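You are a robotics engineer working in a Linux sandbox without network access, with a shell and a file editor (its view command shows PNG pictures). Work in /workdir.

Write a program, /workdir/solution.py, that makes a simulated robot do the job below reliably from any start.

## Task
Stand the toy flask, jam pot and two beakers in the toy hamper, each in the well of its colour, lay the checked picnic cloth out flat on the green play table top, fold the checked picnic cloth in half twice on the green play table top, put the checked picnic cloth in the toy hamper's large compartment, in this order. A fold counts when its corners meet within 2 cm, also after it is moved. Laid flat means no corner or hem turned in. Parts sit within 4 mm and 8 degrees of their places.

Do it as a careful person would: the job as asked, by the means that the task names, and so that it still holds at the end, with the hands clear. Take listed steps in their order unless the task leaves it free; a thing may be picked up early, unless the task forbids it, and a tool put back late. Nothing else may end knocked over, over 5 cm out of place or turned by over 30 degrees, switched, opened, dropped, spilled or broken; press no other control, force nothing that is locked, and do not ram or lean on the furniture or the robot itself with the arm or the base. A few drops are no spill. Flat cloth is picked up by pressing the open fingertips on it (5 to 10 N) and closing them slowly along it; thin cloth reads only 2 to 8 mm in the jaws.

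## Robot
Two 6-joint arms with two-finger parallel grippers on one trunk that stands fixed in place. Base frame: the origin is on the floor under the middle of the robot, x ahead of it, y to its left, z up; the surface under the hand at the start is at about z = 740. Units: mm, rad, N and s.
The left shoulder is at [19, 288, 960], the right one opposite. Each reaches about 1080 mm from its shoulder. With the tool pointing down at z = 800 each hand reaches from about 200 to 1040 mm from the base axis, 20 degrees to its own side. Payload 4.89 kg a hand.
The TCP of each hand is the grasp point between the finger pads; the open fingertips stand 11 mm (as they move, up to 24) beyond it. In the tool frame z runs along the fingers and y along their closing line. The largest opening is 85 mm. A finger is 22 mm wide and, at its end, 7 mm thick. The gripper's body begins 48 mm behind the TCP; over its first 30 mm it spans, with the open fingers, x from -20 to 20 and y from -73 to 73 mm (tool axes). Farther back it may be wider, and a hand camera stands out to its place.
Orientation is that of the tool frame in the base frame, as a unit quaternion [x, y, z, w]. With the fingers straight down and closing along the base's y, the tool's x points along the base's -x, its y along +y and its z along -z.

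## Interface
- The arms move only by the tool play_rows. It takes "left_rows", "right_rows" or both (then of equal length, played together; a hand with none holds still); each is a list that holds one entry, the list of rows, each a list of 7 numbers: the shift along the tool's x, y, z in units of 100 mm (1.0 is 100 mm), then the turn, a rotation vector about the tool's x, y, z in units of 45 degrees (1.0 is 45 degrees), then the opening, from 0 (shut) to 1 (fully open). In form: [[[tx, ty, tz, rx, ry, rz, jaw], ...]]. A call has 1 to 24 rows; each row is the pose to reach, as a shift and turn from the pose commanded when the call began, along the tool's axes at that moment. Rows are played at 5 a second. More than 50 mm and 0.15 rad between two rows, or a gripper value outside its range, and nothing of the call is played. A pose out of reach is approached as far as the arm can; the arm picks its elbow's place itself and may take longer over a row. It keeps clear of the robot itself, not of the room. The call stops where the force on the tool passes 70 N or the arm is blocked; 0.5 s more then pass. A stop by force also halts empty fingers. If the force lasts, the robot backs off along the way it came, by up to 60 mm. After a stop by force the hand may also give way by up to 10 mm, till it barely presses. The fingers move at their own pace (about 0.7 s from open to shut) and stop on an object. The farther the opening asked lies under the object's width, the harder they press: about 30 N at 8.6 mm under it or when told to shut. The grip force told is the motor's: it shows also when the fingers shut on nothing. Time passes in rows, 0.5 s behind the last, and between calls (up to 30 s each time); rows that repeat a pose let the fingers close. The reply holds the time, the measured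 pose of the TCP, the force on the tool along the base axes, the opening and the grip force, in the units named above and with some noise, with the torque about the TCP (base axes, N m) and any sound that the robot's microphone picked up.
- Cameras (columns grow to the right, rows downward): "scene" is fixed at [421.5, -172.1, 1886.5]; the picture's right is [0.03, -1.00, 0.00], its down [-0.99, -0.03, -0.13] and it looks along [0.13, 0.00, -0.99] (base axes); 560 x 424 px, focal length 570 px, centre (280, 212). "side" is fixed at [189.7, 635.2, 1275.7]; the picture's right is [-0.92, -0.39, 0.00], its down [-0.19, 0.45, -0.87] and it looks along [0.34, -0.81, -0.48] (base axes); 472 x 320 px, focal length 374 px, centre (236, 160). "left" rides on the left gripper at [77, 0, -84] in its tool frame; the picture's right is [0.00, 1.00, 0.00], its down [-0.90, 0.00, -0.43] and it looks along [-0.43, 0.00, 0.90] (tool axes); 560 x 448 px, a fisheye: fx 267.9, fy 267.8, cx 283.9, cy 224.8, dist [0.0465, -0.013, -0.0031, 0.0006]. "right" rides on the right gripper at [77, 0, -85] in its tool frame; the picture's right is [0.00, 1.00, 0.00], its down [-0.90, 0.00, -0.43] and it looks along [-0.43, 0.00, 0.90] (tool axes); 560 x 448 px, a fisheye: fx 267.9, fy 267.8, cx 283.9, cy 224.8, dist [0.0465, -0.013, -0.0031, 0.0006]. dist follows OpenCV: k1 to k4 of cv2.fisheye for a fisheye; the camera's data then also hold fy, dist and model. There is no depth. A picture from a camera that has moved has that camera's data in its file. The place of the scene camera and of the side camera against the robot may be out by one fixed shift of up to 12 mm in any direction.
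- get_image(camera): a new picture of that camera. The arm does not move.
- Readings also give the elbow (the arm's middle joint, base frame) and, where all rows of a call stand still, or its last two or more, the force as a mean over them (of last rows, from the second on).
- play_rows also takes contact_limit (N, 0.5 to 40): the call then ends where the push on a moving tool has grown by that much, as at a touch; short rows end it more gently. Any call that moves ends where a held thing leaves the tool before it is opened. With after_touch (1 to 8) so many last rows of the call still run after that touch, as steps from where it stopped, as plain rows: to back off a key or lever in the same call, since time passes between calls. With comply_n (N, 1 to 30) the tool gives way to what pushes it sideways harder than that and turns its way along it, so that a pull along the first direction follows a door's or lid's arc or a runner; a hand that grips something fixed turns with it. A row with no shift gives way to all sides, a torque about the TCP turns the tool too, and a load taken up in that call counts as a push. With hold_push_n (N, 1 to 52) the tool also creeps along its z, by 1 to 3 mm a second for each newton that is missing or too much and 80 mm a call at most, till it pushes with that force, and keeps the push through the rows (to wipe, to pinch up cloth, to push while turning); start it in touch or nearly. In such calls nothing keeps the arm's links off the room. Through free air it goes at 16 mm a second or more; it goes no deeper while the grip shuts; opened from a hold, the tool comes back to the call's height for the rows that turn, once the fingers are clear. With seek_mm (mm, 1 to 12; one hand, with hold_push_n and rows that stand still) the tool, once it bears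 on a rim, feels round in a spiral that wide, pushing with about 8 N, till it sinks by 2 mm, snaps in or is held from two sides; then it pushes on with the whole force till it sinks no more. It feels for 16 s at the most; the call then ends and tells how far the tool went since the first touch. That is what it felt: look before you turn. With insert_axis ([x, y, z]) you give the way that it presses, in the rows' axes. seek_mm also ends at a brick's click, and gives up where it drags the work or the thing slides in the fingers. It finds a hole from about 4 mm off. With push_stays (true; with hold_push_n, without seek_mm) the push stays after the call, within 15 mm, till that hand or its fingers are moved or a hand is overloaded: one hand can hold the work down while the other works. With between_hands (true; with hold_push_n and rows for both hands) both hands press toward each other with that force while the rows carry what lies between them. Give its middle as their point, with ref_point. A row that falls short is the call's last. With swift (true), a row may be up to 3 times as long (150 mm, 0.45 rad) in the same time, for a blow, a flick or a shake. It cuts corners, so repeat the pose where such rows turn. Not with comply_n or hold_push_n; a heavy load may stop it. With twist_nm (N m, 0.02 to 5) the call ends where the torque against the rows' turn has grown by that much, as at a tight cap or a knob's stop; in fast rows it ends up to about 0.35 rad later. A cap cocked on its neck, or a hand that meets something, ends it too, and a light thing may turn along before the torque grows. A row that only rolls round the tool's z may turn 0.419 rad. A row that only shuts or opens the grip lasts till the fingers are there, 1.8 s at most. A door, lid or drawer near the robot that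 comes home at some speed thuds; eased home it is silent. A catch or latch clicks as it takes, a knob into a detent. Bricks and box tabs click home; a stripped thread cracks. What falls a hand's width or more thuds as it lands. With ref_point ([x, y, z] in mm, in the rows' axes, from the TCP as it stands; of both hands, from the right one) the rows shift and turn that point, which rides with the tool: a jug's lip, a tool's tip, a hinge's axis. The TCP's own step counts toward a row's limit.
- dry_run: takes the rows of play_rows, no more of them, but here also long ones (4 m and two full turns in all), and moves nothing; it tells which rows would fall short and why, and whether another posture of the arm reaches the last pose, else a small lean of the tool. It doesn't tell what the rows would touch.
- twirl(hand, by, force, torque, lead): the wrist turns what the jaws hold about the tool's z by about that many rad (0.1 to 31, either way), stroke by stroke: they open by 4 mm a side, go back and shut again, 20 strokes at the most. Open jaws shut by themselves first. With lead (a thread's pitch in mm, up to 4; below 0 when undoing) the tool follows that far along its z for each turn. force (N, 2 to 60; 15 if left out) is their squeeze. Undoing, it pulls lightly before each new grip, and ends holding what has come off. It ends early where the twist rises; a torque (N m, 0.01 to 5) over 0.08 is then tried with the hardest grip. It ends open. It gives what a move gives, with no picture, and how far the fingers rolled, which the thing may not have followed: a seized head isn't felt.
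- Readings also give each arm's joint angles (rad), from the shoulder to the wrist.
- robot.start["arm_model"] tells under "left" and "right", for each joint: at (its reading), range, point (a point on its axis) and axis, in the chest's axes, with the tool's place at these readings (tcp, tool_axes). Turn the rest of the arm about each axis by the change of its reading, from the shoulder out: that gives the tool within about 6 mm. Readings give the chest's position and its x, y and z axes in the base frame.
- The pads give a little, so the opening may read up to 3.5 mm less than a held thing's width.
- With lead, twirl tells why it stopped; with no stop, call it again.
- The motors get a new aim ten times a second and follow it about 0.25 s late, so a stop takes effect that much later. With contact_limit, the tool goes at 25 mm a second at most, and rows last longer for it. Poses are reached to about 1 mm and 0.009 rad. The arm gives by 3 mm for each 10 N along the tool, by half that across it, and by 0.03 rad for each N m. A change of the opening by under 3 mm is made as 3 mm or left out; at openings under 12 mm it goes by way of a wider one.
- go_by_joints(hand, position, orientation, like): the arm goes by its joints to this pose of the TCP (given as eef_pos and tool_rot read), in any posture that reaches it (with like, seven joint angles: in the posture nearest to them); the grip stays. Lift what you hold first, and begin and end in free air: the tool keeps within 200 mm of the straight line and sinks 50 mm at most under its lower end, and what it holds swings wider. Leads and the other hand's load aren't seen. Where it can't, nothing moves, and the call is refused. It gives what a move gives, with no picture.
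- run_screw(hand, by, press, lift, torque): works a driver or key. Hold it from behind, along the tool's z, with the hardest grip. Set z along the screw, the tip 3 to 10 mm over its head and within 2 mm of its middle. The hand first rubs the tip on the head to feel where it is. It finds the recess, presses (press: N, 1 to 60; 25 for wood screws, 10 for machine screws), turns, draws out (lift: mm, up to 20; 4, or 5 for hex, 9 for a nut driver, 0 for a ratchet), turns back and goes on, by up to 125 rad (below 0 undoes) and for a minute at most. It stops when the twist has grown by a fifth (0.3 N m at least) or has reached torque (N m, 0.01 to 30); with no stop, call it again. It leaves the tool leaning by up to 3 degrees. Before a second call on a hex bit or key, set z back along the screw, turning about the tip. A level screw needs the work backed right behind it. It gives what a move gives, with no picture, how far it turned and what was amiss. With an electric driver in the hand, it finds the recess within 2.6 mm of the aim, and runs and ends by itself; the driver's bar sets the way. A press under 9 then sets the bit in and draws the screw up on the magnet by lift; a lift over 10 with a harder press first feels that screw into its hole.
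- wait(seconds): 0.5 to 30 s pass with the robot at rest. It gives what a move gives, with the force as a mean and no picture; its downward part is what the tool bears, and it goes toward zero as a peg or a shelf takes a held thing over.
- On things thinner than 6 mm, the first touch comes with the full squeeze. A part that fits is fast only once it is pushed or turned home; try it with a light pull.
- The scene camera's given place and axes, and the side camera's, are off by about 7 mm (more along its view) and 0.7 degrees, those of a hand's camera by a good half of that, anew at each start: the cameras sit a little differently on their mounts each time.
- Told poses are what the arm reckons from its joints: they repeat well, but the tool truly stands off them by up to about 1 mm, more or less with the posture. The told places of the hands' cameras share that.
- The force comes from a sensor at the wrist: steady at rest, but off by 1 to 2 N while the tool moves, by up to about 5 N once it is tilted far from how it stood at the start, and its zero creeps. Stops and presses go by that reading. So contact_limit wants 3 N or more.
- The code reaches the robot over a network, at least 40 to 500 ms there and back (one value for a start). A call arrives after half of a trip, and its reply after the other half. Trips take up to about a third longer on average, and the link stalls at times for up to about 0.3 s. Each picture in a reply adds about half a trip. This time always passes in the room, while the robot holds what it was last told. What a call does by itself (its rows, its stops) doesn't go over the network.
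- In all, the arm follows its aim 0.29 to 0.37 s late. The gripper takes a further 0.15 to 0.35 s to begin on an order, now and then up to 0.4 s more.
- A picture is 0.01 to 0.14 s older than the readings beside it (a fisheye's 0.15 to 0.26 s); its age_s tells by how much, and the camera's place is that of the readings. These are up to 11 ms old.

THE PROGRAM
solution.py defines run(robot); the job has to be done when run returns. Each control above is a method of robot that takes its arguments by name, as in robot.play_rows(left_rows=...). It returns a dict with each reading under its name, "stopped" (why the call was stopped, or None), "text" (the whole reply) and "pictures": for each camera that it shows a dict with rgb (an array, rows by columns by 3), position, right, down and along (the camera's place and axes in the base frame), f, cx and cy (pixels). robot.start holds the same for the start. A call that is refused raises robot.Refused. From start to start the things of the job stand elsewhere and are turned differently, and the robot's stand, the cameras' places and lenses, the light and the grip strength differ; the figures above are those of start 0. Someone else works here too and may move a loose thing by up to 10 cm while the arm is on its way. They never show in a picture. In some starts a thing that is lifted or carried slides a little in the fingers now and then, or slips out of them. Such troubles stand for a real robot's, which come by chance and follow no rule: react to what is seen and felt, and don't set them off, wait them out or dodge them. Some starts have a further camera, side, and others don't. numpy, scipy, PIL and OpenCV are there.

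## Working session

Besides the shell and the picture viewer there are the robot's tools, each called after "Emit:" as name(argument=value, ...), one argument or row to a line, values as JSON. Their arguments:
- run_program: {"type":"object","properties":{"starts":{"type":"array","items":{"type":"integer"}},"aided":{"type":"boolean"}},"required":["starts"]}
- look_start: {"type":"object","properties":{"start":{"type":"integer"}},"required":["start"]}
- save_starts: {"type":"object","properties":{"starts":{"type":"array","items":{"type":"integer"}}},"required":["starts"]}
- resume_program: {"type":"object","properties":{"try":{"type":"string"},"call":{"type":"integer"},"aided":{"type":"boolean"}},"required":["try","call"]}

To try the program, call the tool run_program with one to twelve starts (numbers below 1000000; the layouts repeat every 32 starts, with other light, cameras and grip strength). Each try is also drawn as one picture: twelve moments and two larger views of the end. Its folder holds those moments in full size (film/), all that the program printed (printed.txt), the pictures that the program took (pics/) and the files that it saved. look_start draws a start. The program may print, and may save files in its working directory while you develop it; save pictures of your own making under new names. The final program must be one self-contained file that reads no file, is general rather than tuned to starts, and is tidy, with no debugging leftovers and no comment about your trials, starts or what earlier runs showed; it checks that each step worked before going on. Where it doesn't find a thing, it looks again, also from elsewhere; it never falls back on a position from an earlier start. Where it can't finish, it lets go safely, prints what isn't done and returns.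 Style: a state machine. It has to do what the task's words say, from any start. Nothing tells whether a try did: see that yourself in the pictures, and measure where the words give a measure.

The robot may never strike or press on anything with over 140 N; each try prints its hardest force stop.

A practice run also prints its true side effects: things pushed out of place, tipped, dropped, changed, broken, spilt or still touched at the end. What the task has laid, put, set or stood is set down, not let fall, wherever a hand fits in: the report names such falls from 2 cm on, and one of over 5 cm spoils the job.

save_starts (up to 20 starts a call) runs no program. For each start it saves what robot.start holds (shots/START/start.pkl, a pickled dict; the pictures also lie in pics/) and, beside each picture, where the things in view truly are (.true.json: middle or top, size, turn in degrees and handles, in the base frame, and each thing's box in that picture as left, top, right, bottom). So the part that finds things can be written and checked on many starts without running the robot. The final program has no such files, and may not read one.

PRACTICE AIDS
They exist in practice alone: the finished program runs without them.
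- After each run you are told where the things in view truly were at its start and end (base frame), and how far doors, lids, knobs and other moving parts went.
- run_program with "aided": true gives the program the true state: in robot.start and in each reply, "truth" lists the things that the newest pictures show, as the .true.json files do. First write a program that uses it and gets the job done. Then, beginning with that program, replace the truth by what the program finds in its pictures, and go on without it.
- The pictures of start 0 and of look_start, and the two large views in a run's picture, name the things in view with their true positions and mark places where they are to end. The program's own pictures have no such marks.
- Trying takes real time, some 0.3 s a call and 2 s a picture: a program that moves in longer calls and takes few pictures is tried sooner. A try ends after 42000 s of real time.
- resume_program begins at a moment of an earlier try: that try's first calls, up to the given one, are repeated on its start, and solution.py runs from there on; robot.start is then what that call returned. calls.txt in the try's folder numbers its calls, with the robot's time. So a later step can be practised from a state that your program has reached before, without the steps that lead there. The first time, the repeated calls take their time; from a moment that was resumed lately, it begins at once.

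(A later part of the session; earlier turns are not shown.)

```bash
cd /workdir; wc -l dev/p*.py dev/hook.py dev/lim.py; cat dev/lim.py; cat dev/lc.sh; cat dev/b.sh
```

```text
  296 dev/p1_base.py
  121 dev/p2_vision.py
  177 dev/p3_toys.py
  162 dev/p4_cloth.py
  277 dev/p5_plan.py
  671 dev/p6_job.py
   48 dev/hook.py
   12 dev/lim.py
 1764 total

import os
def _init(self, robot, plain=Job.__init__):
    plain(self, robot); S = [0, 1, 2, 3, 4, 5, 8, 9, 12, 14, 20, 24]; n = os.getcwd().split("start")[-1]; i = S.index(int(n)) if n.isdigit() and int(n) in S else 0
    PAR.update(inset=(36.0, 45.0)[i % 2], w2=(33.0, 33.0, 54.0)[i % 3], push=(12, 7, 7)[i % 3], w3=(36.0, 54.0)[i // 2 % 2]); print("PAR", PAR)
Job.__init__ = _init
def _flat(self, plain=Job.lay_flat):
    if self.visits[State.FOLD_TWICE] or Spy.t > 400 and not (self.is_flat(self.see_cloth()) or self.slack_sides(self.see_cloth())): return State.DONE
    return plain(self)
Job.lay_flat = _flat
Job.is_folded = staticmethod(lambda cloth, parts: cloth.unevenness < 22 and np.abs(cloth.sides - CLOTH_SIDE * np.array(parts)).max() < 30)
Job.MOST_VISITS.update({State.FOLD_ONCE: 3, State.FOLD_TWICE: 3, State.PACK: 3})
python3 /workdir/dev/lg.py "$@" -w 220 | grep -v -e ' laid ' -e ' taut ' -e 'moved?' -e ' opened ' -e 'shaken' | sed -E 's/SEE ([-0-9]+,[-0-9]+,[-0-9]+ ){4}/SEE /; s/ True \[/ [/; s/ of \[.*//; s/ merit [-0-9.]+//; s/pinched (\[[^]]*\]) \[\(.(.)., ([0-9.]+), [^)]*\)(, \(.(.)., ([0-9.]+), [^)]*\))?\]/pin \1 \3 \6/; s/\. +/ /g; s/ share/ sh/; s/; the commanded.*//; s/stretched/str/; s/\[\([-0-9.]+, [-0-9.]+\), \([-0-9.]+, [-0-9.]+\)\]$//' | awk '{ if ($3=="CHOSE"||$3=="pin"||$3=="str"||$3=="pulled") { $1="";$2=""; printf " |%s", $0 } else printf "\n%s", $0 }'; echo
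cd /workdir/dev; cat p1_base.py p2_vision.py p3_toys.py p4_cloth.py p5_plan.py p6_job.py $1 hook.py > ../solution.py; python3 -m py_compile ../solution.py
```

```bash
cd /workdir; cat dev/p6_job.py
```

```text
# ---------------------------------------------------------------------------------------- the job

class State(Enum):
    SURVEY = "find the table and the hamper"
    STAND_TOYS = "stand the toys in their wells"
    LAY_FLAT = "lay the cloth out flat"
    SMOOTH = "draw the cloth's sides taut"
    FOLD_ONCE = "fold the cloth in half"
    FOLD_TWICE = "fold the cloth in half again"
    PACK = "put the cloth in the hamper"
    CHECK = "make sure that the hamper is packed"
    DONE = "done"


class HeldToy(namedtuple("HeldToy", "toy foot axis")):
    """A toy in the right hand: its foot and its axis in the tool's axes, from the tip."""

    @classmethod
    def of(cls, sighting, pose):
        return cls(sighting.toy, (sighting.level(0) - pose.tip) @ pose.rot, sighting.axis @ pose.rot)

    def seen_from(self, pose):
        axis = pose.rot @ self.axis
        return Sighting(self.toy, pose.tip + pose.rot @ self.foot + axis * self.toy.height / 2, axis)

    def standing(self, foot, yaw, tilt=0.0):
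        """The hand's pose, or poses, that hold the toy with its foot there, upright or tilted."""
        lean = np.arctan2(-self.axis[0], -self.axis[2])
        pose = Pose(foot, yaw, (lean - np.sign(lean) * tilt) * heading(yaw), 2 * self.toy.radius - 5)
        return pose.shifted(-pose.rot @ self.foot)

    def lying(self, spot, top_bearing):
        """The hand's pose, or poses, that lay the toy on its side at the spot."""
        return self.standing(spot + self.toy.radius * UP, wrap(top_bearing + np.pi * (self.axis[0] > 0)), np.pi / 2)


class Job:
    """The state machine: each state's method looks, acts once and returns the next state."""

    MOST_VISITS = {State.SURVEY: 5, State.STAND_TOYS: 24, State.LAY_FLAT: 30, State.SMOOTH: 40}
    TOY_CARRY_Z = TABLE_Z + 63

    def __init__(self, robot):
        self.arms = Arms(robot)
        self.first_views = [View(picture, np.zeros(6)) for name, picture in robot.start["pictures"].items() if name != "side"]
        self.room = self.cloth = self.cloth_place = None
        self.toy_taken_at = None
        self.lead = np.pi
        self.tried, self.shares, self.pulled = [], [], []
        self.visits = Counter()

    def work(self):
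        state = State.SURVEY
        while state is not State.DONE:
            self.visits[state] += 1
            if self.visits[state] > self.MOST_VISITS.get(state, 8):
                break
            print("==", state.name)  #DBG
            try:
                state = getattr(self, state.name.lower())()
            except Trouble as trouble:
                print(f"While trying to {state.value}: {trouble}")
                self.let_go()
        self.let_go()
        return state

    # ------------------------------------------------------------------------------------ moving about

    def travel(self, goals, height=TRAVEL_Z):
        stations = self.room.way(self.arms.poses(), goals, height)
        if stations is None:
            raise Trouble("there is no free way for the hands")
        self.arms.move(*stations)

    def look_at(self, point, *viewpoint):
        self.travel({LEFT: PARKED[LEFT], RIGHT: self.room.viewpoint(point, *viewpoint)})
        return self.arms.look()

    def lift(self, hands, height, opening):
        """Opens the hands and draws them back along their fingers."""
        poses = {hand: pose.but(opening=opening) for hand, pose in self.arms.poses(hands).items()}
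        self.arms.move(poses, {}, {hand: pose.shifted(-height * pose.rot[:, 2]) for hand, pose in poses.items()}, step=20)

    def let_go(self):
        """Puts down whatever the hands hold and takes them out of the way."""
        self.cloth = None
        for step in (self.put_toy_back, self.put_cloth_down, self.open_hands, lambda: self.travel(PARKED)):
            try:
                if self.room:
                    step()
            except Trouble as trouble:
                print(f"While letting go: {trouble}")

    def open_hands(self):
        shut = [hand for hand in HANDS if self.arms.asked[hand] < 40]
        if shut:
            self.lift(shut, 20, 44.0)

    # ------------------------------------------------------------------------------------ the room

    def survey(self):
        """Finds the table and the hamper, and from the wells how the right camera sits on its mount."""
        views, self.first_views = self.first_views or [self.arms.look(name) for name in ("scene", *HANDS)], None
        table = find_table(views)
        hampers = [(view, find_hamper(view, table)) for view in views] if table else []
        hampers = [(norm(view.position - at(found.origin, TABLE_Z)), found) for view, found in hampers if found]
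        if not hampers:
            self.arms.move({hand: pose.shifted((-25, 25, 25)) for hand, pose in self.arms.poses().items()})
            raise Trouble("the table and the hamper are not in sight")
        self.room = room = Room(table, min(hampers, key=lambda entry: entry[0])[1])
        sights = []
        for spot, distance, yaw in (((WELL_ROW_X, 0), 215, -0.4), ((WELL_ROW_X, 0), 215, 1.9), ((0, -60), 340, 1.57)):
            view = self.look_at(at(room.hamper.world(spot), WELL_RIM_Z), distance + 15 * (self.visits[State.SURVEY] - 1), yaw)
            room.hamper = find_hamper(view, table) or room.hamper
            sights.append((view, room.hamper))
        self.arms.mount_error, room.hamper = calibrate(sights, room.hamper)
        overview = self.look_at(at(table.world((-40, -100)), TABLE_Z), 440)
        closer = find_table([overview, *(view for view, _ in sights)])
        room.table = closer if closer and norm(closer.origin - table.origin) < 50 else table
        KEEP.update(cal=self.arms.mount_error, hamper=tuple(room.hamper))  #DBG
        return State.STAND_TOYS

    def follow_hamper(self, view):
        """Takes over the hamper's place from its wells, else from its outline; tells whether it was moved far."""
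        room = self.room
        wells = {toy: find_well(view, toy, room.hamper) for toy in TOYS if toy not in room.stood}
        if all(found is None for found in wells.values()):
            wells = {toy: self.seat_of(toy, view) for toy in room.stood}
        shifts = [found[:2] - room.hamper.world(toy.well) for toy, found in wells.items() if found is not None]
        print("hamper", np.round(shifts, 1).tolist())  #DBG
        if shifts:
            shift = np.median(shifts, axis=0)
            room.hamper = Frame(room.hamper.origin + shift * ramp(norm(shift), 0.0, 2.0), room.hamper.yaw)
            return False
        seen = find_hamper(view, room.table)
        if seen is None:
            raise Trouble("the hamper is not in sight")
        print("hamper outline", seen.origin - room.hamper.origin, np.degrees(seen.yaw - room.hamper.yaw).round(1))  #DBG
        moved = norm(seen.origin - room.hamper.origin) + 100 * abs(seen.yaw - room.hamper.yaw) > 8
        if moved:
            room.hamper = seen
        return moved

    # ------------------------------------------------------------------------------------ the toys

    def stand_toys(self):
        waiting = [toy for toy in TOYS if toy not in self.room.stood]
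        if not waiting:
            return State.LAY_FLAT
        toy = min(waiting, key=lambda toy: self.visits[toy] // 4)
        self.visits[toy] += 1
        if toy not in self.room.loose:
            self.search_toy(toy)
        elif self.room.loose[toy].upright:
            self.put_in_well(self.room.loose.pop(toy))
        else:
            self.stand_up(self.room.loose.pop(toy))
        return State.STAND_TOYS

    def search_toy(self, wanted):
        """Looks from one place after another till the toy is seen, noting the other toys on the way."""
        room = self.room
        room.loose = {}
        for spot, yaw, aslant in (((20, -180), 1.57, 0.42), ((0, 0), 0.1, 0.1), ((40, -180), 0.0, 0.42), ((190, -40), 0.0, 0.3),
                                  ((-40, -420), 0.0, 0.3), ((180, -420), 0.0, 0.3), ((0, 0), 1.57, 0.42)):
            view = self.look_at(at(room.hamper.world(spot), WELL_RIM_Z), 330, yaw, aslant)
            if aslant < 0.2:
                self.follow_hamper(view)
                room.stood += [toy for toy in TOYS if toy not in room.stood and self.is_in_well(toy, view)]
            found = [find_toy(view, toy, room.table, room.hamper) for toy in TOYS if toy not in (*room.stood, *room.loose)]
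            room.loose.update({sighting.toy: sighting for sighting in found if sighting})
            if wanted in (*room.stood, *room.loose):
                return
        raise Trouble(f"the {wanted.name} is not in sight")

    def seat_of(self, toy, view):
        """The toy's middle, if the view shows it standing in its well; else None."""
        expected = self.room.in_well(toy)
        seen = expected.fitted(view, LEVEL_AXES)
        print("in well", toy.name, norm(seen.middle - expected.middle).round(1), round(seen.likeness(view, view.colour(toy.colour)), 2))  #DBG
        if norm(seen.middle - expected.middle) < 5 and seen.likeness(view, view.colour(toy.colour)) > 0.6:
            return seen.middle
        return None

    def is_in_well(self, toy, view):
        return self.seat_of(toy, view) is not None

    def toy_grip(self, sighting, purposes):
        """The best pose to take the toy in, and a function that gives the pose to put it down in once it is held.

        Each purpose gives a choice of such poses for a held toy; the first that can be served is taken.
        """
        room, toy = self.room, sighting.toy
        away = bearing(sighting.middle - ARM_BASE[RIGHT])
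        turns = np.arange(-2.4, 2.5, 0.2) if sighting.upright else wrap(bearing(sighting.axis) - away + np.array([0, np.pi]))
        yaw, lean = (grid.ravel() for grid in np.meshgrid(away + turns, np.arange(-1.1, 1.11, 0.1)))
        grips = Pose(sighting.level(toy.grip_at), yaw, lean[:, None] * heading(yaw), 2 * toy.radius + 18)
        grips = grips.shifted((10 if sighting.upright else 6) * grips.rot[..., 2])
        slack = np.minimum(room.slack(RIGHT, grips), room.slack(RIGHT, grips.shifted(70 * UP)))
        ideal = np.zeros(2) if sighting.upright else -np.pi / 4 * sighting.axis[:2]
        costs = 2 * norm(grips.lean - ideal) + 0.1 * np.abs(yaw - np.pi / 2) - ramp(slack, 0, 15)
        for places, index in product(purposes, sorted(np.flatnonzero(slack > 0), key=costs.__getitem__)[:80]):
            ends = places(HeldToy.of(sighting, grips[index]))
            free = np.minimum(room.slack(RIGHT, ends.shifted(4 * UP)), room.slack(RIGHT, ends.shifted(60 * UP))) > 0
            if free.any():
                return grips[index], lambda held: places(held)[tuple(np.argwhere(free)[0])]
        raise Trouble(f"the {toy.name} can't be reached")

    def take_toy(self, sighting, *purposes):
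        """Takes the toy, looking again from above it and once more before the jaws shut."""
        arms, toy = self.arms, sighting.toy
        for _ in range(3):
            grip, place = self.toy_grip(sighting, purposes)
            self.travel({RIGHT: grip.shifted(UP * (toy.height - toy.grip_at + 35))})
            seen, sighting = sighting, find_toy(arms.look(), toy, self.room.table, self.room.hamper)
            if sighting is None or sighting.upright != seen.upright:
                raise Trouble(f"the {toy.name} is not where it was")
            if norm(sighting.level(0) - seen.level(0)) < 5:
                break
        grip = grip.shifted(sighting.middle - seen.middle)
        touched = arms.move({RIGHT: grip.but(tip=at(grip.tip, arms.pose(RIGHT).tip[2] - 10))}, {RIGHT: grip}, contact_limit=6)
        view = arms.look()
        seen = sighting.fitted(view, LEVEL_AXES)
        print("take", toy.name, "lean %.1f" % norm(grip.lean), seen.middle - sighting.middle, round(seen.likeness(view, view.colour(toy.colour)), 2))  #DBG
        if touched or norm(seen.middle - sighting.middle) > 4 or seen.likeness(view, view.colour(toy.colour)) < 0.5:
            raise Trouble(f"the {toy.name} is not between the jaws")
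        self.toy_taken_at = grip.but(opening=2 * toy.radius - 5)
        arms.move({RIGHT: self.toy_taken_at}, hold=2)
        if abs(arms.width(RIGHT) - 2 * toy.radius) > 3.8:
            raise Trouble(f"the jaws did not shut on the {toy.name}")
        return HeldToy.of(seen.fitted(arms.look(), LEVEL_AXES), arms.pose(RIGHT)), place

    def after_sliding(self, held, view):
        """The held toy as it now sits in the jaws."""
        pose = self.arms.pose(RIGHT)
        seen = held.seen_from(pose).fitted(view, np.eye(3), pose.rot[:, 1])
        if seen.likeness(view, view.colour(held.toy.colour)) < 0.4:
            raise Trouble(f"the {held.toy.name} has shifted in the jaws")
        now = HeldToy.of(seen, pose)
        print("slid", now.foot - held.foot, (now.axis - held.axis)[0] * 57 // 1)  #DBG
        return now if norm((now.foot - held.foot) / (2.0, 2.0, 3.0)) > 1 else held

    def put_in_well(self, sighting):
        arms, room, toy = self.arms, self.room, sighting.toy
        turns = np.array([1.57, 1.3, 1.85, -1.57])
        held, place = self.take_toy(sighting, lambda held: held.standing(room.in_well(toy).level(0), room.hamper.yaw + turns))
        above = (self.TOY_CARRY_Z - HAMPER_FLOOR_Z) * UP
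        for reach in (1.3, 2.6, 2.0):
            for _ in range(3):
                beside = place(held).shifted(above + at(48 * heading(room.hamper.yaw), 0))
                self.travel({RIGHT: room.reaching(RIGHT, beside)}, beside.tip[2])
                view = arms.look()
                if not self.follow_hamper(view):
                    break
            held = self.after_sliding(held, view)
            if self.feel_for_well(place(held), above, reach):
                break
        else:
            raise Trouble(f"the {toy.name} does not go into its well")
        self.release_toy()
        if self.is_in_well(toy, arms.look()):
            room.stood.append(toy)

    def feel_for_well(self, seated, above, reach):
        """Lowers the toy gently, on the spot and then that far round it, till it sinks past the well's rim."""
        arms, rim = self.arms, (WELL_RIM_Z + 5 - HAMPER_FLOOR_Z) * UP
        arms.move({RIGHT: seated.shifted(above)}, {RIGHT: seated.shifted(rim + 4 * UP)}, step=25)
        for offset in (np.zeros(2), *reach * heading(np.arange(5) * 0.8 * np.pi + reach)):
            aim = seated.shifted(at(offset, 0))
            arms.move({RIGHT: aim.shifted(rim)}, {}, {RIGHT: aim.shifted(-6 * UP)}, step=5, contact_limit=4)
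            print("set", arms.pose(RIGHT).tip - seated.tip)  #DBG
            if arms.pose(RIGHT).tip[2] < seated.tip[2] + 7:
                return True
            arms.move({RIGHT: aim.shifted(rim)})
        return False

    def stand_up(self, sighting):
        """Stands a fallen toy on a bare part of the table; where that is out of reach, first lays it more handily."""
        room = self.room
        view = self.look_at(sighting.middle, 260)
        sighting = find_toy(view, sighting.toy, room.table, room.hamper)
< truncated lines 284-409 >
...  self.travel({other: PARKED[other]})
            self.lay_by_one_hand(hand)

    # ------------------------------------------------------------------------------------ laying it flat

    def lay_flat(self):
        cloth = self.see_cloth()
        if self.is_flat(cloth):
            self.shares = []
            return State.FOLD_ONCE
        if self.slack_sides(cloth):
            return State.SMOOTH
        self.shares.append(cloth.share)
        stuck = len(self.shares) > 3 and max(self.shares[-3:]) < min(self.shares[-4] + 0.05, 0.85)
        best = (-np.inf,)
        choices = [(promise - 0.6 * self.staleness(corners), corners) for promise, corners in self.choices(cloth, stuck)]
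        for promise, corners in sorted(choices, key=lambda choice: -choice[0]):
            if promise > best[0]:
                for plan in self.spreading_plans(cloth, corners):
                    best = max(best, (promise - 0.25 * plan.cost, plan, corners), key=lambda entry: entry[0])
        if len(best) == 1:
            raise Trouble("no corner of the cloth can be reached")
        _, plan, corners = best
        print("CHOSE", [(TID(k.point), int(np.degrees(k.angle)), round(k.sureness, 1)) for k in corners], "d %d" % norm(corners[0].point - corners[-1].point), "merit %.1f cost %.1f swing %.1f lead %d" % (best[0], plan.cost, plan.swing, np.degrees(plan.goal.yaw)), "out", [int(np.degrees(wrap(g.outward + plan.swing - plan.goal.yaw))) for g in plan.grips.values()], "of", [(TID(k.point), round(k.sureness, 1)) for k in cloth.corners if k.sureness > .2 or TID(k.point) != "-"])  #DBG
        self.tried.append(np.array([corner.point for corner in corners]))
        self.lead = plan.goal.yaw - plan.swing
        self.reach_cloth(plan.poses)
        self.pinch(plan.poses)
        self.carry(plan.carry[:1], 38)
        if cloth.share < 0.75:
            self.shake(plan.grips)
        self.carry(plan.carry[1:], 38)
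        self.lead = plan.goal.yaw
        if len(corners) == 1:
            self.shares = []
        elif norm(corners[0].point - corners[1].point) < 0.97 * CLOTH_SIDE or corners[1].sureness < 0.5:
            plan = self.stretch(plan, corners)
        self.lay(plan)
        return State.LAY_FLAT

    @staticmethod
    def is_flat(cloth):
        """The outline is the whole square, and no stripe is missing along any side."""
        return (cloth.unevenness < 9 and np.all(np.abs(cloth.sides - CLOTH_SIDE) < 11)
                and all(cloth.stripes_along(side)[1][-1] > CLOTH_SIDE - 1 for side in range(4)))

    def choices(self, cloth, stuck):
        """Corners to take, singly or in pairs with the truer one first, each choice with how much it promises.

        Hung by one corner, a heap comes down as a kite with its side corners tucked under. Hung by its apex and a
        shoulder, the kite comes down with a whole hem showing, and hung by the ends of that hem it comes down flat.
        """
        for corner in cloth.corners:
            yield 0.15 + 0.6 * corner.sureness + norm(corner.point - cloth.centre) / 600, (corner,)
        if stuck:
            return
        length, shoulders = cloth.shoulders()
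        for apex, shoulder, width in shoulders:
            yield ramp(length / CLOTH_SIDE, 1.0, 1.17) * (1.3 + width / 200), (apex, shoulder)
        for pair in permutations(cloth.corners, 2):
            other, surer = sorted(pair, key=lambda corner: corner.sureness)
            span = norm(surer.point - other.point) / CLOTH_SIDE
            if 0.55 < span < 1.1:
                trust = 1.2 + surer.sureness + 0.8 * other.sureness
                yield cloth.hem_between(*pair) * ramp(span, 0.35, 0.9) * trust, (surer, other)

    def staleness(self, corners):
        """How often the same choice has just been made."""
        return sum(len(points) == len(corners) and all(norm(points - corner.point).min() < 45 for corner in corners)
                   for points in self.tried)

    def spreading_plans(self, cloth, corners):
        room, origin = self.room, np.mean([corner.point for corner in corners], axis=0)
        if len(corners) == 1:
            start, hold = Frame(origin, bearing(-corners[0].sides.sum(axis=0))), CORNER_HOLD
        else:
            line = corners[0].point - corners[1].point
            start = Frame(origin, bearing(left_of(line) * (1 if left_of(line) @ (origin - cloth.centre) > 0 else -1)))
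            span = max(norm(line), CLOTH_SIDE)
            hold = hem_hold(span, span - norm(line), start.local(corners[0].point)[1])
        for order in permutations(corners):
            sites = {hand: corner_sites(cloth, corner, room.hamper, start.yaw) for hand, corner in zip((RIGHT, LEFT), order)}
            plan = room.plan_on_table(room.grips(sites, PAR["w0"]), start, hold)
            if plan:
                yield plan

    def shake(self, hands):
        """Shakes the hanging cloth, well above the toys, so that its bunches fall open."""
        poses = self.arms.poses(hands)
        for rise, way in product((90, 40), (-1, 1)):
            low, high = ({hand: self.room.reaching(hand, pose.shifted(shift)) for hand, pose in poses.items()}
                         for shift in (rise * UP, at(way * 70 * heading(self.lead), rise + 80)))
            if self.room.is_clear(self.arms.poses(), [low, high]):
                SNAP(self, "unshaken")  #DBG
                self.carry([low], 38)
                self.carry([high, high, low, low] * 3 + [high, low] * 3 + [low] * 2, 130, swift=True)
                self.carry([poses], 20)
                SNAP(self, "shaken")  #DBG
                return

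    def stretch(self, plan, corners):
        """Draws the hands apart till the held edge is taut, which tells its length, and plans anew how to lay it."""
        arms, room, poses = self.arms, self.room, self.arms.poses()
        line = poses[LEFT].tip - poses[RIGHT].tip
        for span, left_part in product(CLOTH_SIDE * np.array([1.16, 1.05, 0.95, 0.85]), (0.5, 0.2, 0.8)):
            wider = unit(line) * max(span - norm(line), 0)
            apart = {hand: room.reaching(hand, poses[hand].shifted(wider * part))
                     for hand, part in zip(HANDS, (left_part, left_part - 1))}
            if room.is_clear(poses, [apart]):
                break
        else:
            raise Trouble("there is no room to stretch the cloth")
        arms.move({hand: pose.shifted(-SIDE[hand] * 8 * unit(line)) for hand, pose in poses.items()})
        taut = arms.move(apart, step=4, contact_limit=3.5)
        poses = arms.poses()
        line, middle = poses[LEFT].tip - poses[RIGHT].tip, (poses[LEFT].tip + poses[RIGHT].tip) / 2
        print("stretched", taut, int(norm(line)), int(span), [arms.width(hand) for hand in HANDS]); SNAP(self, "taut")  #DBG
        if len(self.holding()) < 2 or not taut and norm(line) > 1.1 * CLOTH_SIDE:
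            raise Trouble("the hands do not hold one edge of the cloth")
        arms.move({hand: pose.shifted(-SIDE[hand] * 4 * unit(line)) for hand, pose in poses.items()})
        grips = {hand: Grip(arms.pose(hand), grip.outward + plan.swing, 0.0) for hand, grip in plan.grips.items()}
        start = Frame(middle[:2] + 27 * heading(plan.goal.yaw), plan.goal.yaw)
        surer_side = left_of(heading(plan.goal.yaw - plan.swing)) @ (corners[0].point - corners[1].point)
        hold = hem_hold(norm(line) + 20, 0.0, surer_side)._replace(lead=plan.goal.yaw)
        plan = room.plan_on_table([grips], start, hold)
        if plan is None:
            raise Trouble("there is no room to lay the cloth")
        self.carry(plan.carry, 30)
        return plan

    def slack_sides(self, cloth):
        """The sides of a spread cloth that ridges still shorten and that haven't been pulled yet, shortest first."""
        if cloth.share < 0.78 or cloth.unevenness > 32:
            return []
        sides = sorted(zip(cloth.tips, np.roll(cloth.tips, -1, axis=0)), key=lambda ends: norm(ends[1] - ends[0]))
        return [(one, other) for one, other in sides if norm(other - one) < CLOTH_SIDE - 9
                and all(norm((one + other) / 2 - middle) > 80 for middle in self.pulled)]

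    def smooth(self):
        """Presses a fingertip on each end of a short side and draws the two apart."""
        arms, cloth = self.arms, self.see_cloth()
        if self.is_flat(cloth) or not self.slack_sides(cloth):
            return State.LAY_FLAT
        ends = np.array(self.slack_sides(cloth)[0])
        middle, along = ends.mean(axis=0), unit(ends[1] - ends[0])
        self.pulled.append(middle)
        line = middle + 16 * unit(cloth.centre - middle) + np.arange(-170, 171)[:, None] * along
        line = line[[cloth.depth(point) > 0 for point in line]]
        stroke = at(max(CLOTH_SIDE + 8 - len(line), 8) / 2 * along, 0)
        sites = [[Site(at(spot, TABLE_Z + 8), bearing(along) + skew, 0.2 * abs(skew)) for skew in (0, -0.8, 0.8, 1.57)]
                 for spot in line[[9, -10]]]
        ways = [grips for order in permutations(sites) for grips in self.room.grips(dict(zip(HANDS, order)), 0.0)]
        for grips in sorted(ways, key=lambda grips: sum(grip.cost for grip in grips.values())):
            poses = {hand: grip.pose for hand, grip in grips.items()}
            apart = {hand: self.room.reaching(hand, pose.shifted(stroke * np.sign((pose.tip[:2] - middle) @ along)))
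                     for hand, pose in poses.items()}
            if self.room.is_clear(poses, [apart]) and self.room.way(arms.poses(), poses, TRAVEL_Z):
                break
        else:
            print("unreached", ends.round().tolist(), len(ways), self.room.table)  #DBG
            raise Trouble("a side of the cloth is out of the hands' reach")
        self.reach_cloth(poses)
        arms.move(*[poses] * 6, apart, step=3, hold=1, hold_push_n=5)
        print("pulled", [TID(p) for p in ends], int(norm(ends[1] - ends[0])), "stroke %d" % norm(stroke), [(round(arms.pose(h).tip[2] - 740, 1), round(float(norm(poses[h].lean)), 1)) for h in HANDS])  #DBG
        self.lift(HANDS, 40, 0.0)
        return State.SMOOTH

    # ------------------------------------------------------------------------------------ folding and packing

    def fold_once(self):
        cloth = self.see_cloth()
        if not self.is_flat(cloth):
            return State.LAY_FLAT
        self.fold([cloth.middles[0::2], cloth.middles[1::2]], 1)
        return State.FOLD_TWICE

    def fold_twice(self):
        cloth = self.see_cloth(360)
        long = int(cloth.sides.argmax()) % 2
        if not self.is_folded(cloth, np.roll([1.0, 0.5, 1.0, 0.5], long)):
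            return State.LAY_FLAT
        loose, folded = sorted(side_middles(cloth.box)[long::2], key=lambda point: point @ heading(self.lead))
        self.fold([(loose + 8 * unit(folded - loose), folded - 3 * unit(folded - loose))], 2)
        return State.PACK

    @staticmethod
    def is_folded(cloth, parts):
        """Layers that lie askew on each other make the outline larger than that part of the cloth's sides."""
        excess = cloth.sides / parts - CLOTH_SIDE
        return cloth.unevenness < 14 and excess.max() < 24 and excess.min() > -28

    def ridge_grips(self, ends, opening):
        """The ways to pinch a ridge along the line from one edge of the cloth to the other."""
        lead = bearing(left_of(ends[0] - ends[1]))
        sites = [[Site(at(end + 15 * unit(other - end), TABLE_Z + 8), lead, 0.0)] for end, other in permutations(ends)]
        return [way for order in permutations(sites) for way in self.room.grips(dict(zip(HANDS, order)), opening)]

    def fold(self, lines, layers):
        """Lifts the cloth by one of these middle lines, so that its halves hang together, and lays it."""
        opening = LOW_PINCH if layers == 1 else PAR["w2"]
        plan = self.cheapest(
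            self.room.plan_on_table(self.ridge_grips(line, opening), Frame((left + right) / 2, bearing(left_of(right - left))),
                                    fold_hold(norm(left - right))) for line in lines for left, right in permutations(line))
        self.reach_cloth(plan.poses)
        self.pinch(plan.poses, layers)
        self.carry(plan.carry[:1], 22)
        self.carry(plan.carry[1:], 22)
        SNAP(self, "hung")  #DBG
        self.cloth_place, self.lead = plan.goal.world((-CLOTH_SIDE / 4, 0)), plan.goal.yaw
        self.arms.move(*plan.lay, step=21)
        self.lift(HANDS, 35, 30.0)

    def cheapest(self, plans):
        plan = min(filter(None, plans), key=lambda plan: plan.cost, default=None)
        if plan is None:
            raise Trouble("the cloth is out of the hands' reach")
        print("plan cost %.1f swing %.1f lead %d" % (plan.cost, plan.swing, np.degrees(plan.goal.yaw)), plan.goal.origin, "yaws", [round(float(g.pose.yaw), 1) for g in plan.grips.values()], "end leans", [round(float(norm(p.lean)), 1) for p in plan.lay[-1].values()])  #DBG
        return plan

    def pack(self):
        """Lifts the folded cloth by a ridge next to its corners, which keeps them together, and lays it in the hamper."""
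        room = self.room
        self.see_hamper()
        cloth = self.see_cloth(300)
        if not self.is_folded(cloth, 0.5):
            return State.LAY_FLAT
        ends = cloth.box[np.argsort(cloth.box @ heading(self.lead))[:2]]
        across = left_of(ends[0] - ends[1])
        start = Frame(ends.mean(axis=0), bearing(-across * np.sign(across @ heading(self.lead))))
        places = [(0.0, Frame(room.hamper.world(COMPARTMENT + 68 * heading(swing)), room.hamper.yaw + swing))
                  for swing in np.pi / 2 * np.arange(-1, 3)]
        ways = self.ridge_grips(ends - (PAR["w3"] / 2 + 22) * heading(start.yaw), PAR["w3"])
        plan = self.cheapest([room.plan(ways, start, places, PACK_HOLD)])
        self.reach_cloth(plan.poses)
        self.pinch(plan.poses, 4)
        self.carry(plan.carry[:1], 22)
        self.carry(plan.carry[1:], 22)
        SNAP(self, "hung")  #DBG
        self.arms.move(*plan.lay, step=15)
        SNAP(self, "laid")  #DBG
        self.open_out(dict.fromkeys(HANDS, plan.goal.yaw), 0)
        return State.CHECK

    def see_hamper(self):
        for _ in range(3):
            view = self.look_at(at(self.room.hamper.origin, HAMPER_FLOOR_Z), 300)
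            if not self.follow_hamper(view):
                break
        return view

    def check(self):
        room, view = self.room, self.see_hamper()
        room.stood = [toy for toy in TOYS if self.is_in_well(toy, view)]
        cloth = Cloth(view, room.table, room.hamper, HAMPER_FLOOR_Z + 6)
        print("END", TS(), *(("share %.2f" % cloth.share, cloth.sides.round(), "unev %.1f" % cloth.unevenness) if cloth.seen else ()))  #DBG
        return State.DONE


def run(robot):
    state = Job(robot).work()
    steps = list(State)
    if state is not State.DONE:
        print("Not done: " + "; ".join(step.value for step in steps[steps.index(state):-1]) + ".")
```

```bash
cd /workdir; sed -n 280,412p dev/p6_job.py; cat dev/hook.py
```

```text
        """Stands a fallen toy on a bare part of the table; where that is out of reach, first lays it more handily."""
        room = self.room
        view = self.look_at(sighting.middle, 260)
        sighting = find_toy(view, sighting.toy, room.table, room.hamper)
        if sighting is None or sighting.upright:
            return
        grid = Map(room.table, TABLE_HALF - 20, 5.0)
        bare = np.pad(view.sample([view.green], grid.points)[0] > 0.5, 1).astype(np.uint8)
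        spots = grid.points[::5, ::5][cv2.distanceTransform(bare, cv2.DIST_L2, 3)[1:-1:5, 1:-1:5] * grid.pitch > 55]
        spots = spots[np.argsort(norm(spots - sighting.middle) + norm(spots[:, :2] - HANDY_PLACE))[:12], None]
        yaws = np.array([0.0, 0.6, -0.6, 1.2, -1.2, 1.8, -1.8, 2.4, -2.4])
        homeward = bearing(ARM_BASE[RIGHT] - sighting.middle) + yaws[:5]
        held, place = self.take_toy(sighting, lambda held: held.standing(spots, yaws), lambda held: held.lying(spots, homeward))
        self.travel({RIGHT: place(held).shifted(25 * UP)})
        self.toy_taken_at = place(self.after_sliding(held, self.arms.look()))
        self.put_toy_back()

    def put_toy_back(self):
        place, self.toy_taken_at = self.toy_taken_at, None
        if place and self.arms.width(RIGHT) > place.opening + 1:
            if norm((self.arms.pose(RIGHT).tip - place.tip)[:2]) > 15:
                self.travel({RIGHT: place.shifted(20 * UP)}, TRAVEL_Z + 15)
            self.arms.move({RIGHT: place.shifted(6 * UP)}, {RIGHT: place.shifted(-8 * UP)}, step=5, contact_limit=4)
            self.release_toy()

    def release_toy(self):
        self.toy_taken_at = None
        pose = self.arms.pose(RIGHT).but(opening=self.arms.width(RIGHT) + 9)
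        self.arms.move({RIGHT: pose}, {}, {RIGHT: pose.shifted(60 * UP)}, step=25)

    # ------------------------------------------------------------------------------------ handling the cloth

    def see_cloth(self, distance=440):
        """The cloth as it lies now, seen whole from above."""
        room = self.room
        spots = [room.table.world(spot) for spot in ((-40, -150), (0, 130), (100, -250), (-150, -250), (150, 200))]
        for spot in spots if self.cloth is None else ():
            for _ in range(3):
                view = self.look_at(at(spot if self.cloth_place is None else self.cloth_place, TABLE_Z), distance)
                cloth = Cloth(view, room.table, room.hamper)
                self.cloth_place = cloth.centre if cloth.seen else None
                print("SEE", TS(), *(("share %.2f" % cloth.share, cloth.whole, cloth.sides.round(), "unev %.1f" % cloth.unevenness) if cloth.seen else ()))  #DBG
                if not cloth.seen or cloth.whole:
                    break
                distance += 40
            if cloth.seen:
                self.cloth = cloth
                break
        if self.cloth is None:
            raise Trouble("the cloth is not in sight")
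        return self.cloth

    def holding(self):
        return [hand for hand in HANDS if self.arms.asked[hand] == 0 and self.arms.width(hand) > 0.4]

    def reach_cloth(self, poses):
        """Takes the hands to the cloth and, if it lies spread or folded, makes sure that it is still there."""
        cloth, self.cloth = self.cloth, None
        self.travel(poses)
        if cloth.unevenness < 14 and cloth.has_moved(self.arms.look()):
            raise Trouble("the cloth has been moved")

    def pinch(self, poses, layers=1):
        """Presses the open fingertips on the cloth and shuts them slowly, so that a ridge rises between them.

        A single layer is clamped only once the fingertips are just off the table, which keeps its ridge upright.
        """
        arms, push = self.arms, min(6 + 2 * layers, PAR["push"])
        for attempt in range(3):
            opening = TALL_PINCH if attempt else float(max(pose.opening for pose in poses.values()))
            if attempt:
                arms.move(*({hand: pose.but(opening=opening).shifted(rise * UP) for hand, pose in poses.items()}
                            for rise in (10, 10, 0)))
            openings = [opening] * 5 + list(np.linspace(opening, 12, int(opening) // 6)[1:]) + [0.0] * (layers > 1)
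            now = arms.poses(poses)
            with suppress(Trouble):
                arms.move(*({hand: now[hand].but(opening=jaw) for hand in now} for jaw in openings), hold_push_n=push)
            W = [(arms.width(hand), arms.readings[hand + "_contact_force"][2]) for hand in poses]  #DBG
            eased = {hand: pose.shifted((2 + ARM_GIVE * push) * UP) for hand, pose in arms.poses(poses).items()}
            with suppress(Trouble):
                arms.move(eased, {hand: pose.but(opening=0.0) for hand, pose in eased.items()}, step=3)
            print("pinched", W, [(hand[0], arms.width(hand), round(arms.pose(hand).tip[2] - 740, 1), round(float(norm(poses[hand].lean)), 1)) for hand in poses]); PICS(self, poses)  #DBG
            poses = {hand: pose for hand, pose in poses.items() if hand not in self.holding()}
            if not poses:
                return
        raise Trouble("the pinch missed the cloth")

    def carry(self, stations, step, **options):
        self.arms.move(*stations, step=step, hold=1, **options)
        if len(self.holding()) < len(stations[0]):
            raise Trouble("the cloth has slipped out of the jaws")

    def open_out(self, outward, stroke):
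        """Opens the jaws while they press on the cloth, which spreads the ridge; the hands give way outward."""
        poses, openings = self.arms.poses(outward), np.array([13, 13, 13, 13, 13, 20, 27, 34, 41, 48, 48])
        stations = [{hand: pose.but(opening=jaw).shifted(at(stroke * jaw / openings[-1] * heading(outward[hand]), 0))
                     for hand, pose in poses.items()} for jaw in openings]
        self.arms.move(stations[0], hold=1)
        self.arms.move(*stations[1:], hold_push_n=5)
        print("opened", [(round(self.arms.pose(h).tip[2] - 740, 1), self.arms.readings[h + "_contact_force"][2]) for h in outward])  #DBG
        self.lift(outward, 40, openings[-1])

    def lay(self, plan):
        self.lead = plan.goal.yaw
        self.arms.move(*plan.lay[:-1], step=30)
        self.arms.move(plan.lay[-1], step=8)
        SNAP(self, "laid")  #DBG
        outward = {hand: grip.outward + plan.swing for hand, grip in plan.grips.items()}
        self.tried = [np.array([plan.lay[-1][hand].tip[:2] + 60 * heading(way) for hand, way in outward.items()])]
        self.cloth_place = plan.goal.world((-CLOTH_SIDE / 2, 0))
        self.pulled = []
        self.open_out(outward, CORNER_HOLD.stroke)

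    def lay_by_one_hand(self, hand):
        pose = self.arms.pose(hand)
        outward = min(pose.yaw + np.array([-0.5, 0.5]) * np.pi, key=lambda angle: abs(wrap(angle - self.lead)))
        start = Frame(pose.tip[:2] + 30 * heading(self.lead), self.lead)
        plan = self.room.plan_on_table([{hand: Grip(pose, outward, 0.0)}], start, CORNER_HOLD)
        if plan is None:
            raise Trouble("there is no room to lay the cloth")
        self.carry(plan.carry, 38)
        self.lay(plan)

    def put_cloth_down(self):
        """One hand lets go of lifted cloth, and the other lays it on the table."""
        held = self.arms.poses(self.holding())
        if any(pose.tip[2] > TABLE_Z + 40 for pose in held.values()):
            hand, other = (RIGHT, LEFT) if RIGHT in held else (LEFT, RIGHT)
            self.lift([other], 20, 44.0)
            self.travel({other: PARKED[other]})
            self.lay_by_one_hand(hand)

    # ------------------------------------------------------------------------------------ laying it flat


import time, builtins, traceback, pickle
np.set_printoptions(precision=1, suppress=True, linewidth=250, legacy="1.25")
class Spy:
    n = 0; t = 0; truth = {}; t0 = time.time(); shots = []
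    def __init__(s, robot):
        s.r = robot; s.start = robot.start; s.Refused = robot.Refused; s.see(robot.start)
    def see(s, rep):
        Spy.t = rep.get("time_s", Spy.t)
        b = [t for t in rep.get("truth", []) if t["name"] == "toy beaker"]
        for t in rep.get("truth", []): Spy.truth[t["name"]] = t
        if b: Spy.truth["beakers"] = b
    def __getattr__(s, name):
        def call(**kw):
            rep = getattr(s.r, name)(**kw); Spy.n += 1; s.see(rep)
            extra = [l[:110] for l in rep["text"].split("\n") if l and not l.startswith(("left_", "right_", "time_s", "chest", "left joints", "right joints", "stops so far", "hardest press")) and "as was asked" not in l]
            if extra and name != "get_image": print("  !", rep.get("left_width"), rep.get("right_width"), extra)
            if name == "get_image":
                Spy.shots.append(dict(n=Spy.n, cam=kw["camera"], truth=rep.get("truth")))
            return rep
        return call
def print(*a):
    with open("log.txt", "a") as f: builtins.print(f"[{Spy.n} p{len(Spy.shots)-1} {Spy.t:.0f}s]", *a, file=f)
def TC():
    t = Spy.truth.get("checked picnic cloth")
    return np.array(t["own_corners"]) if t else None
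def TS():
    t = Spy.truth.get("checked picnic cloth")
    return " ".join("%d,%d,%d" % (c[0], c[1], c[2] - 740) for c in t["own_corners"]) + f" open {t['lies_open']} top {t['top_z']-740:.0f}" if t else ""
def TID(p):
    c = TC()
    if c is None: return "?"
    d = norm(c[:, :2] - p); return int(d.argmin()) if d.min() < 20 else "-"
def SNAP(job, tag):
    if Spy.truth:
        job.arms.look("side" if "side" in job.arms.robot.start.get("pictures", {}) else "scene"); print(" ", tag, TS())
def PICS(job, hands):
    if Spy.truth and job.visits[State.FOLD_ONCE]:
        for h in hands: job.arms.look(h)
        print("  pics", TS())
run_plain = run
def run(robot):
    try: run_plain(Spy(robot))
    except Exception: print("CRASH", traceback.format_exc()[-900:]); builtins.print("CRASH")
    print("real", int(time.time() - Spy.t0))
    pickle.dump(dict(shots=Spy.shots, keep=KEEP), open("shots.pkl", "wb"))
KEEP = {}
```

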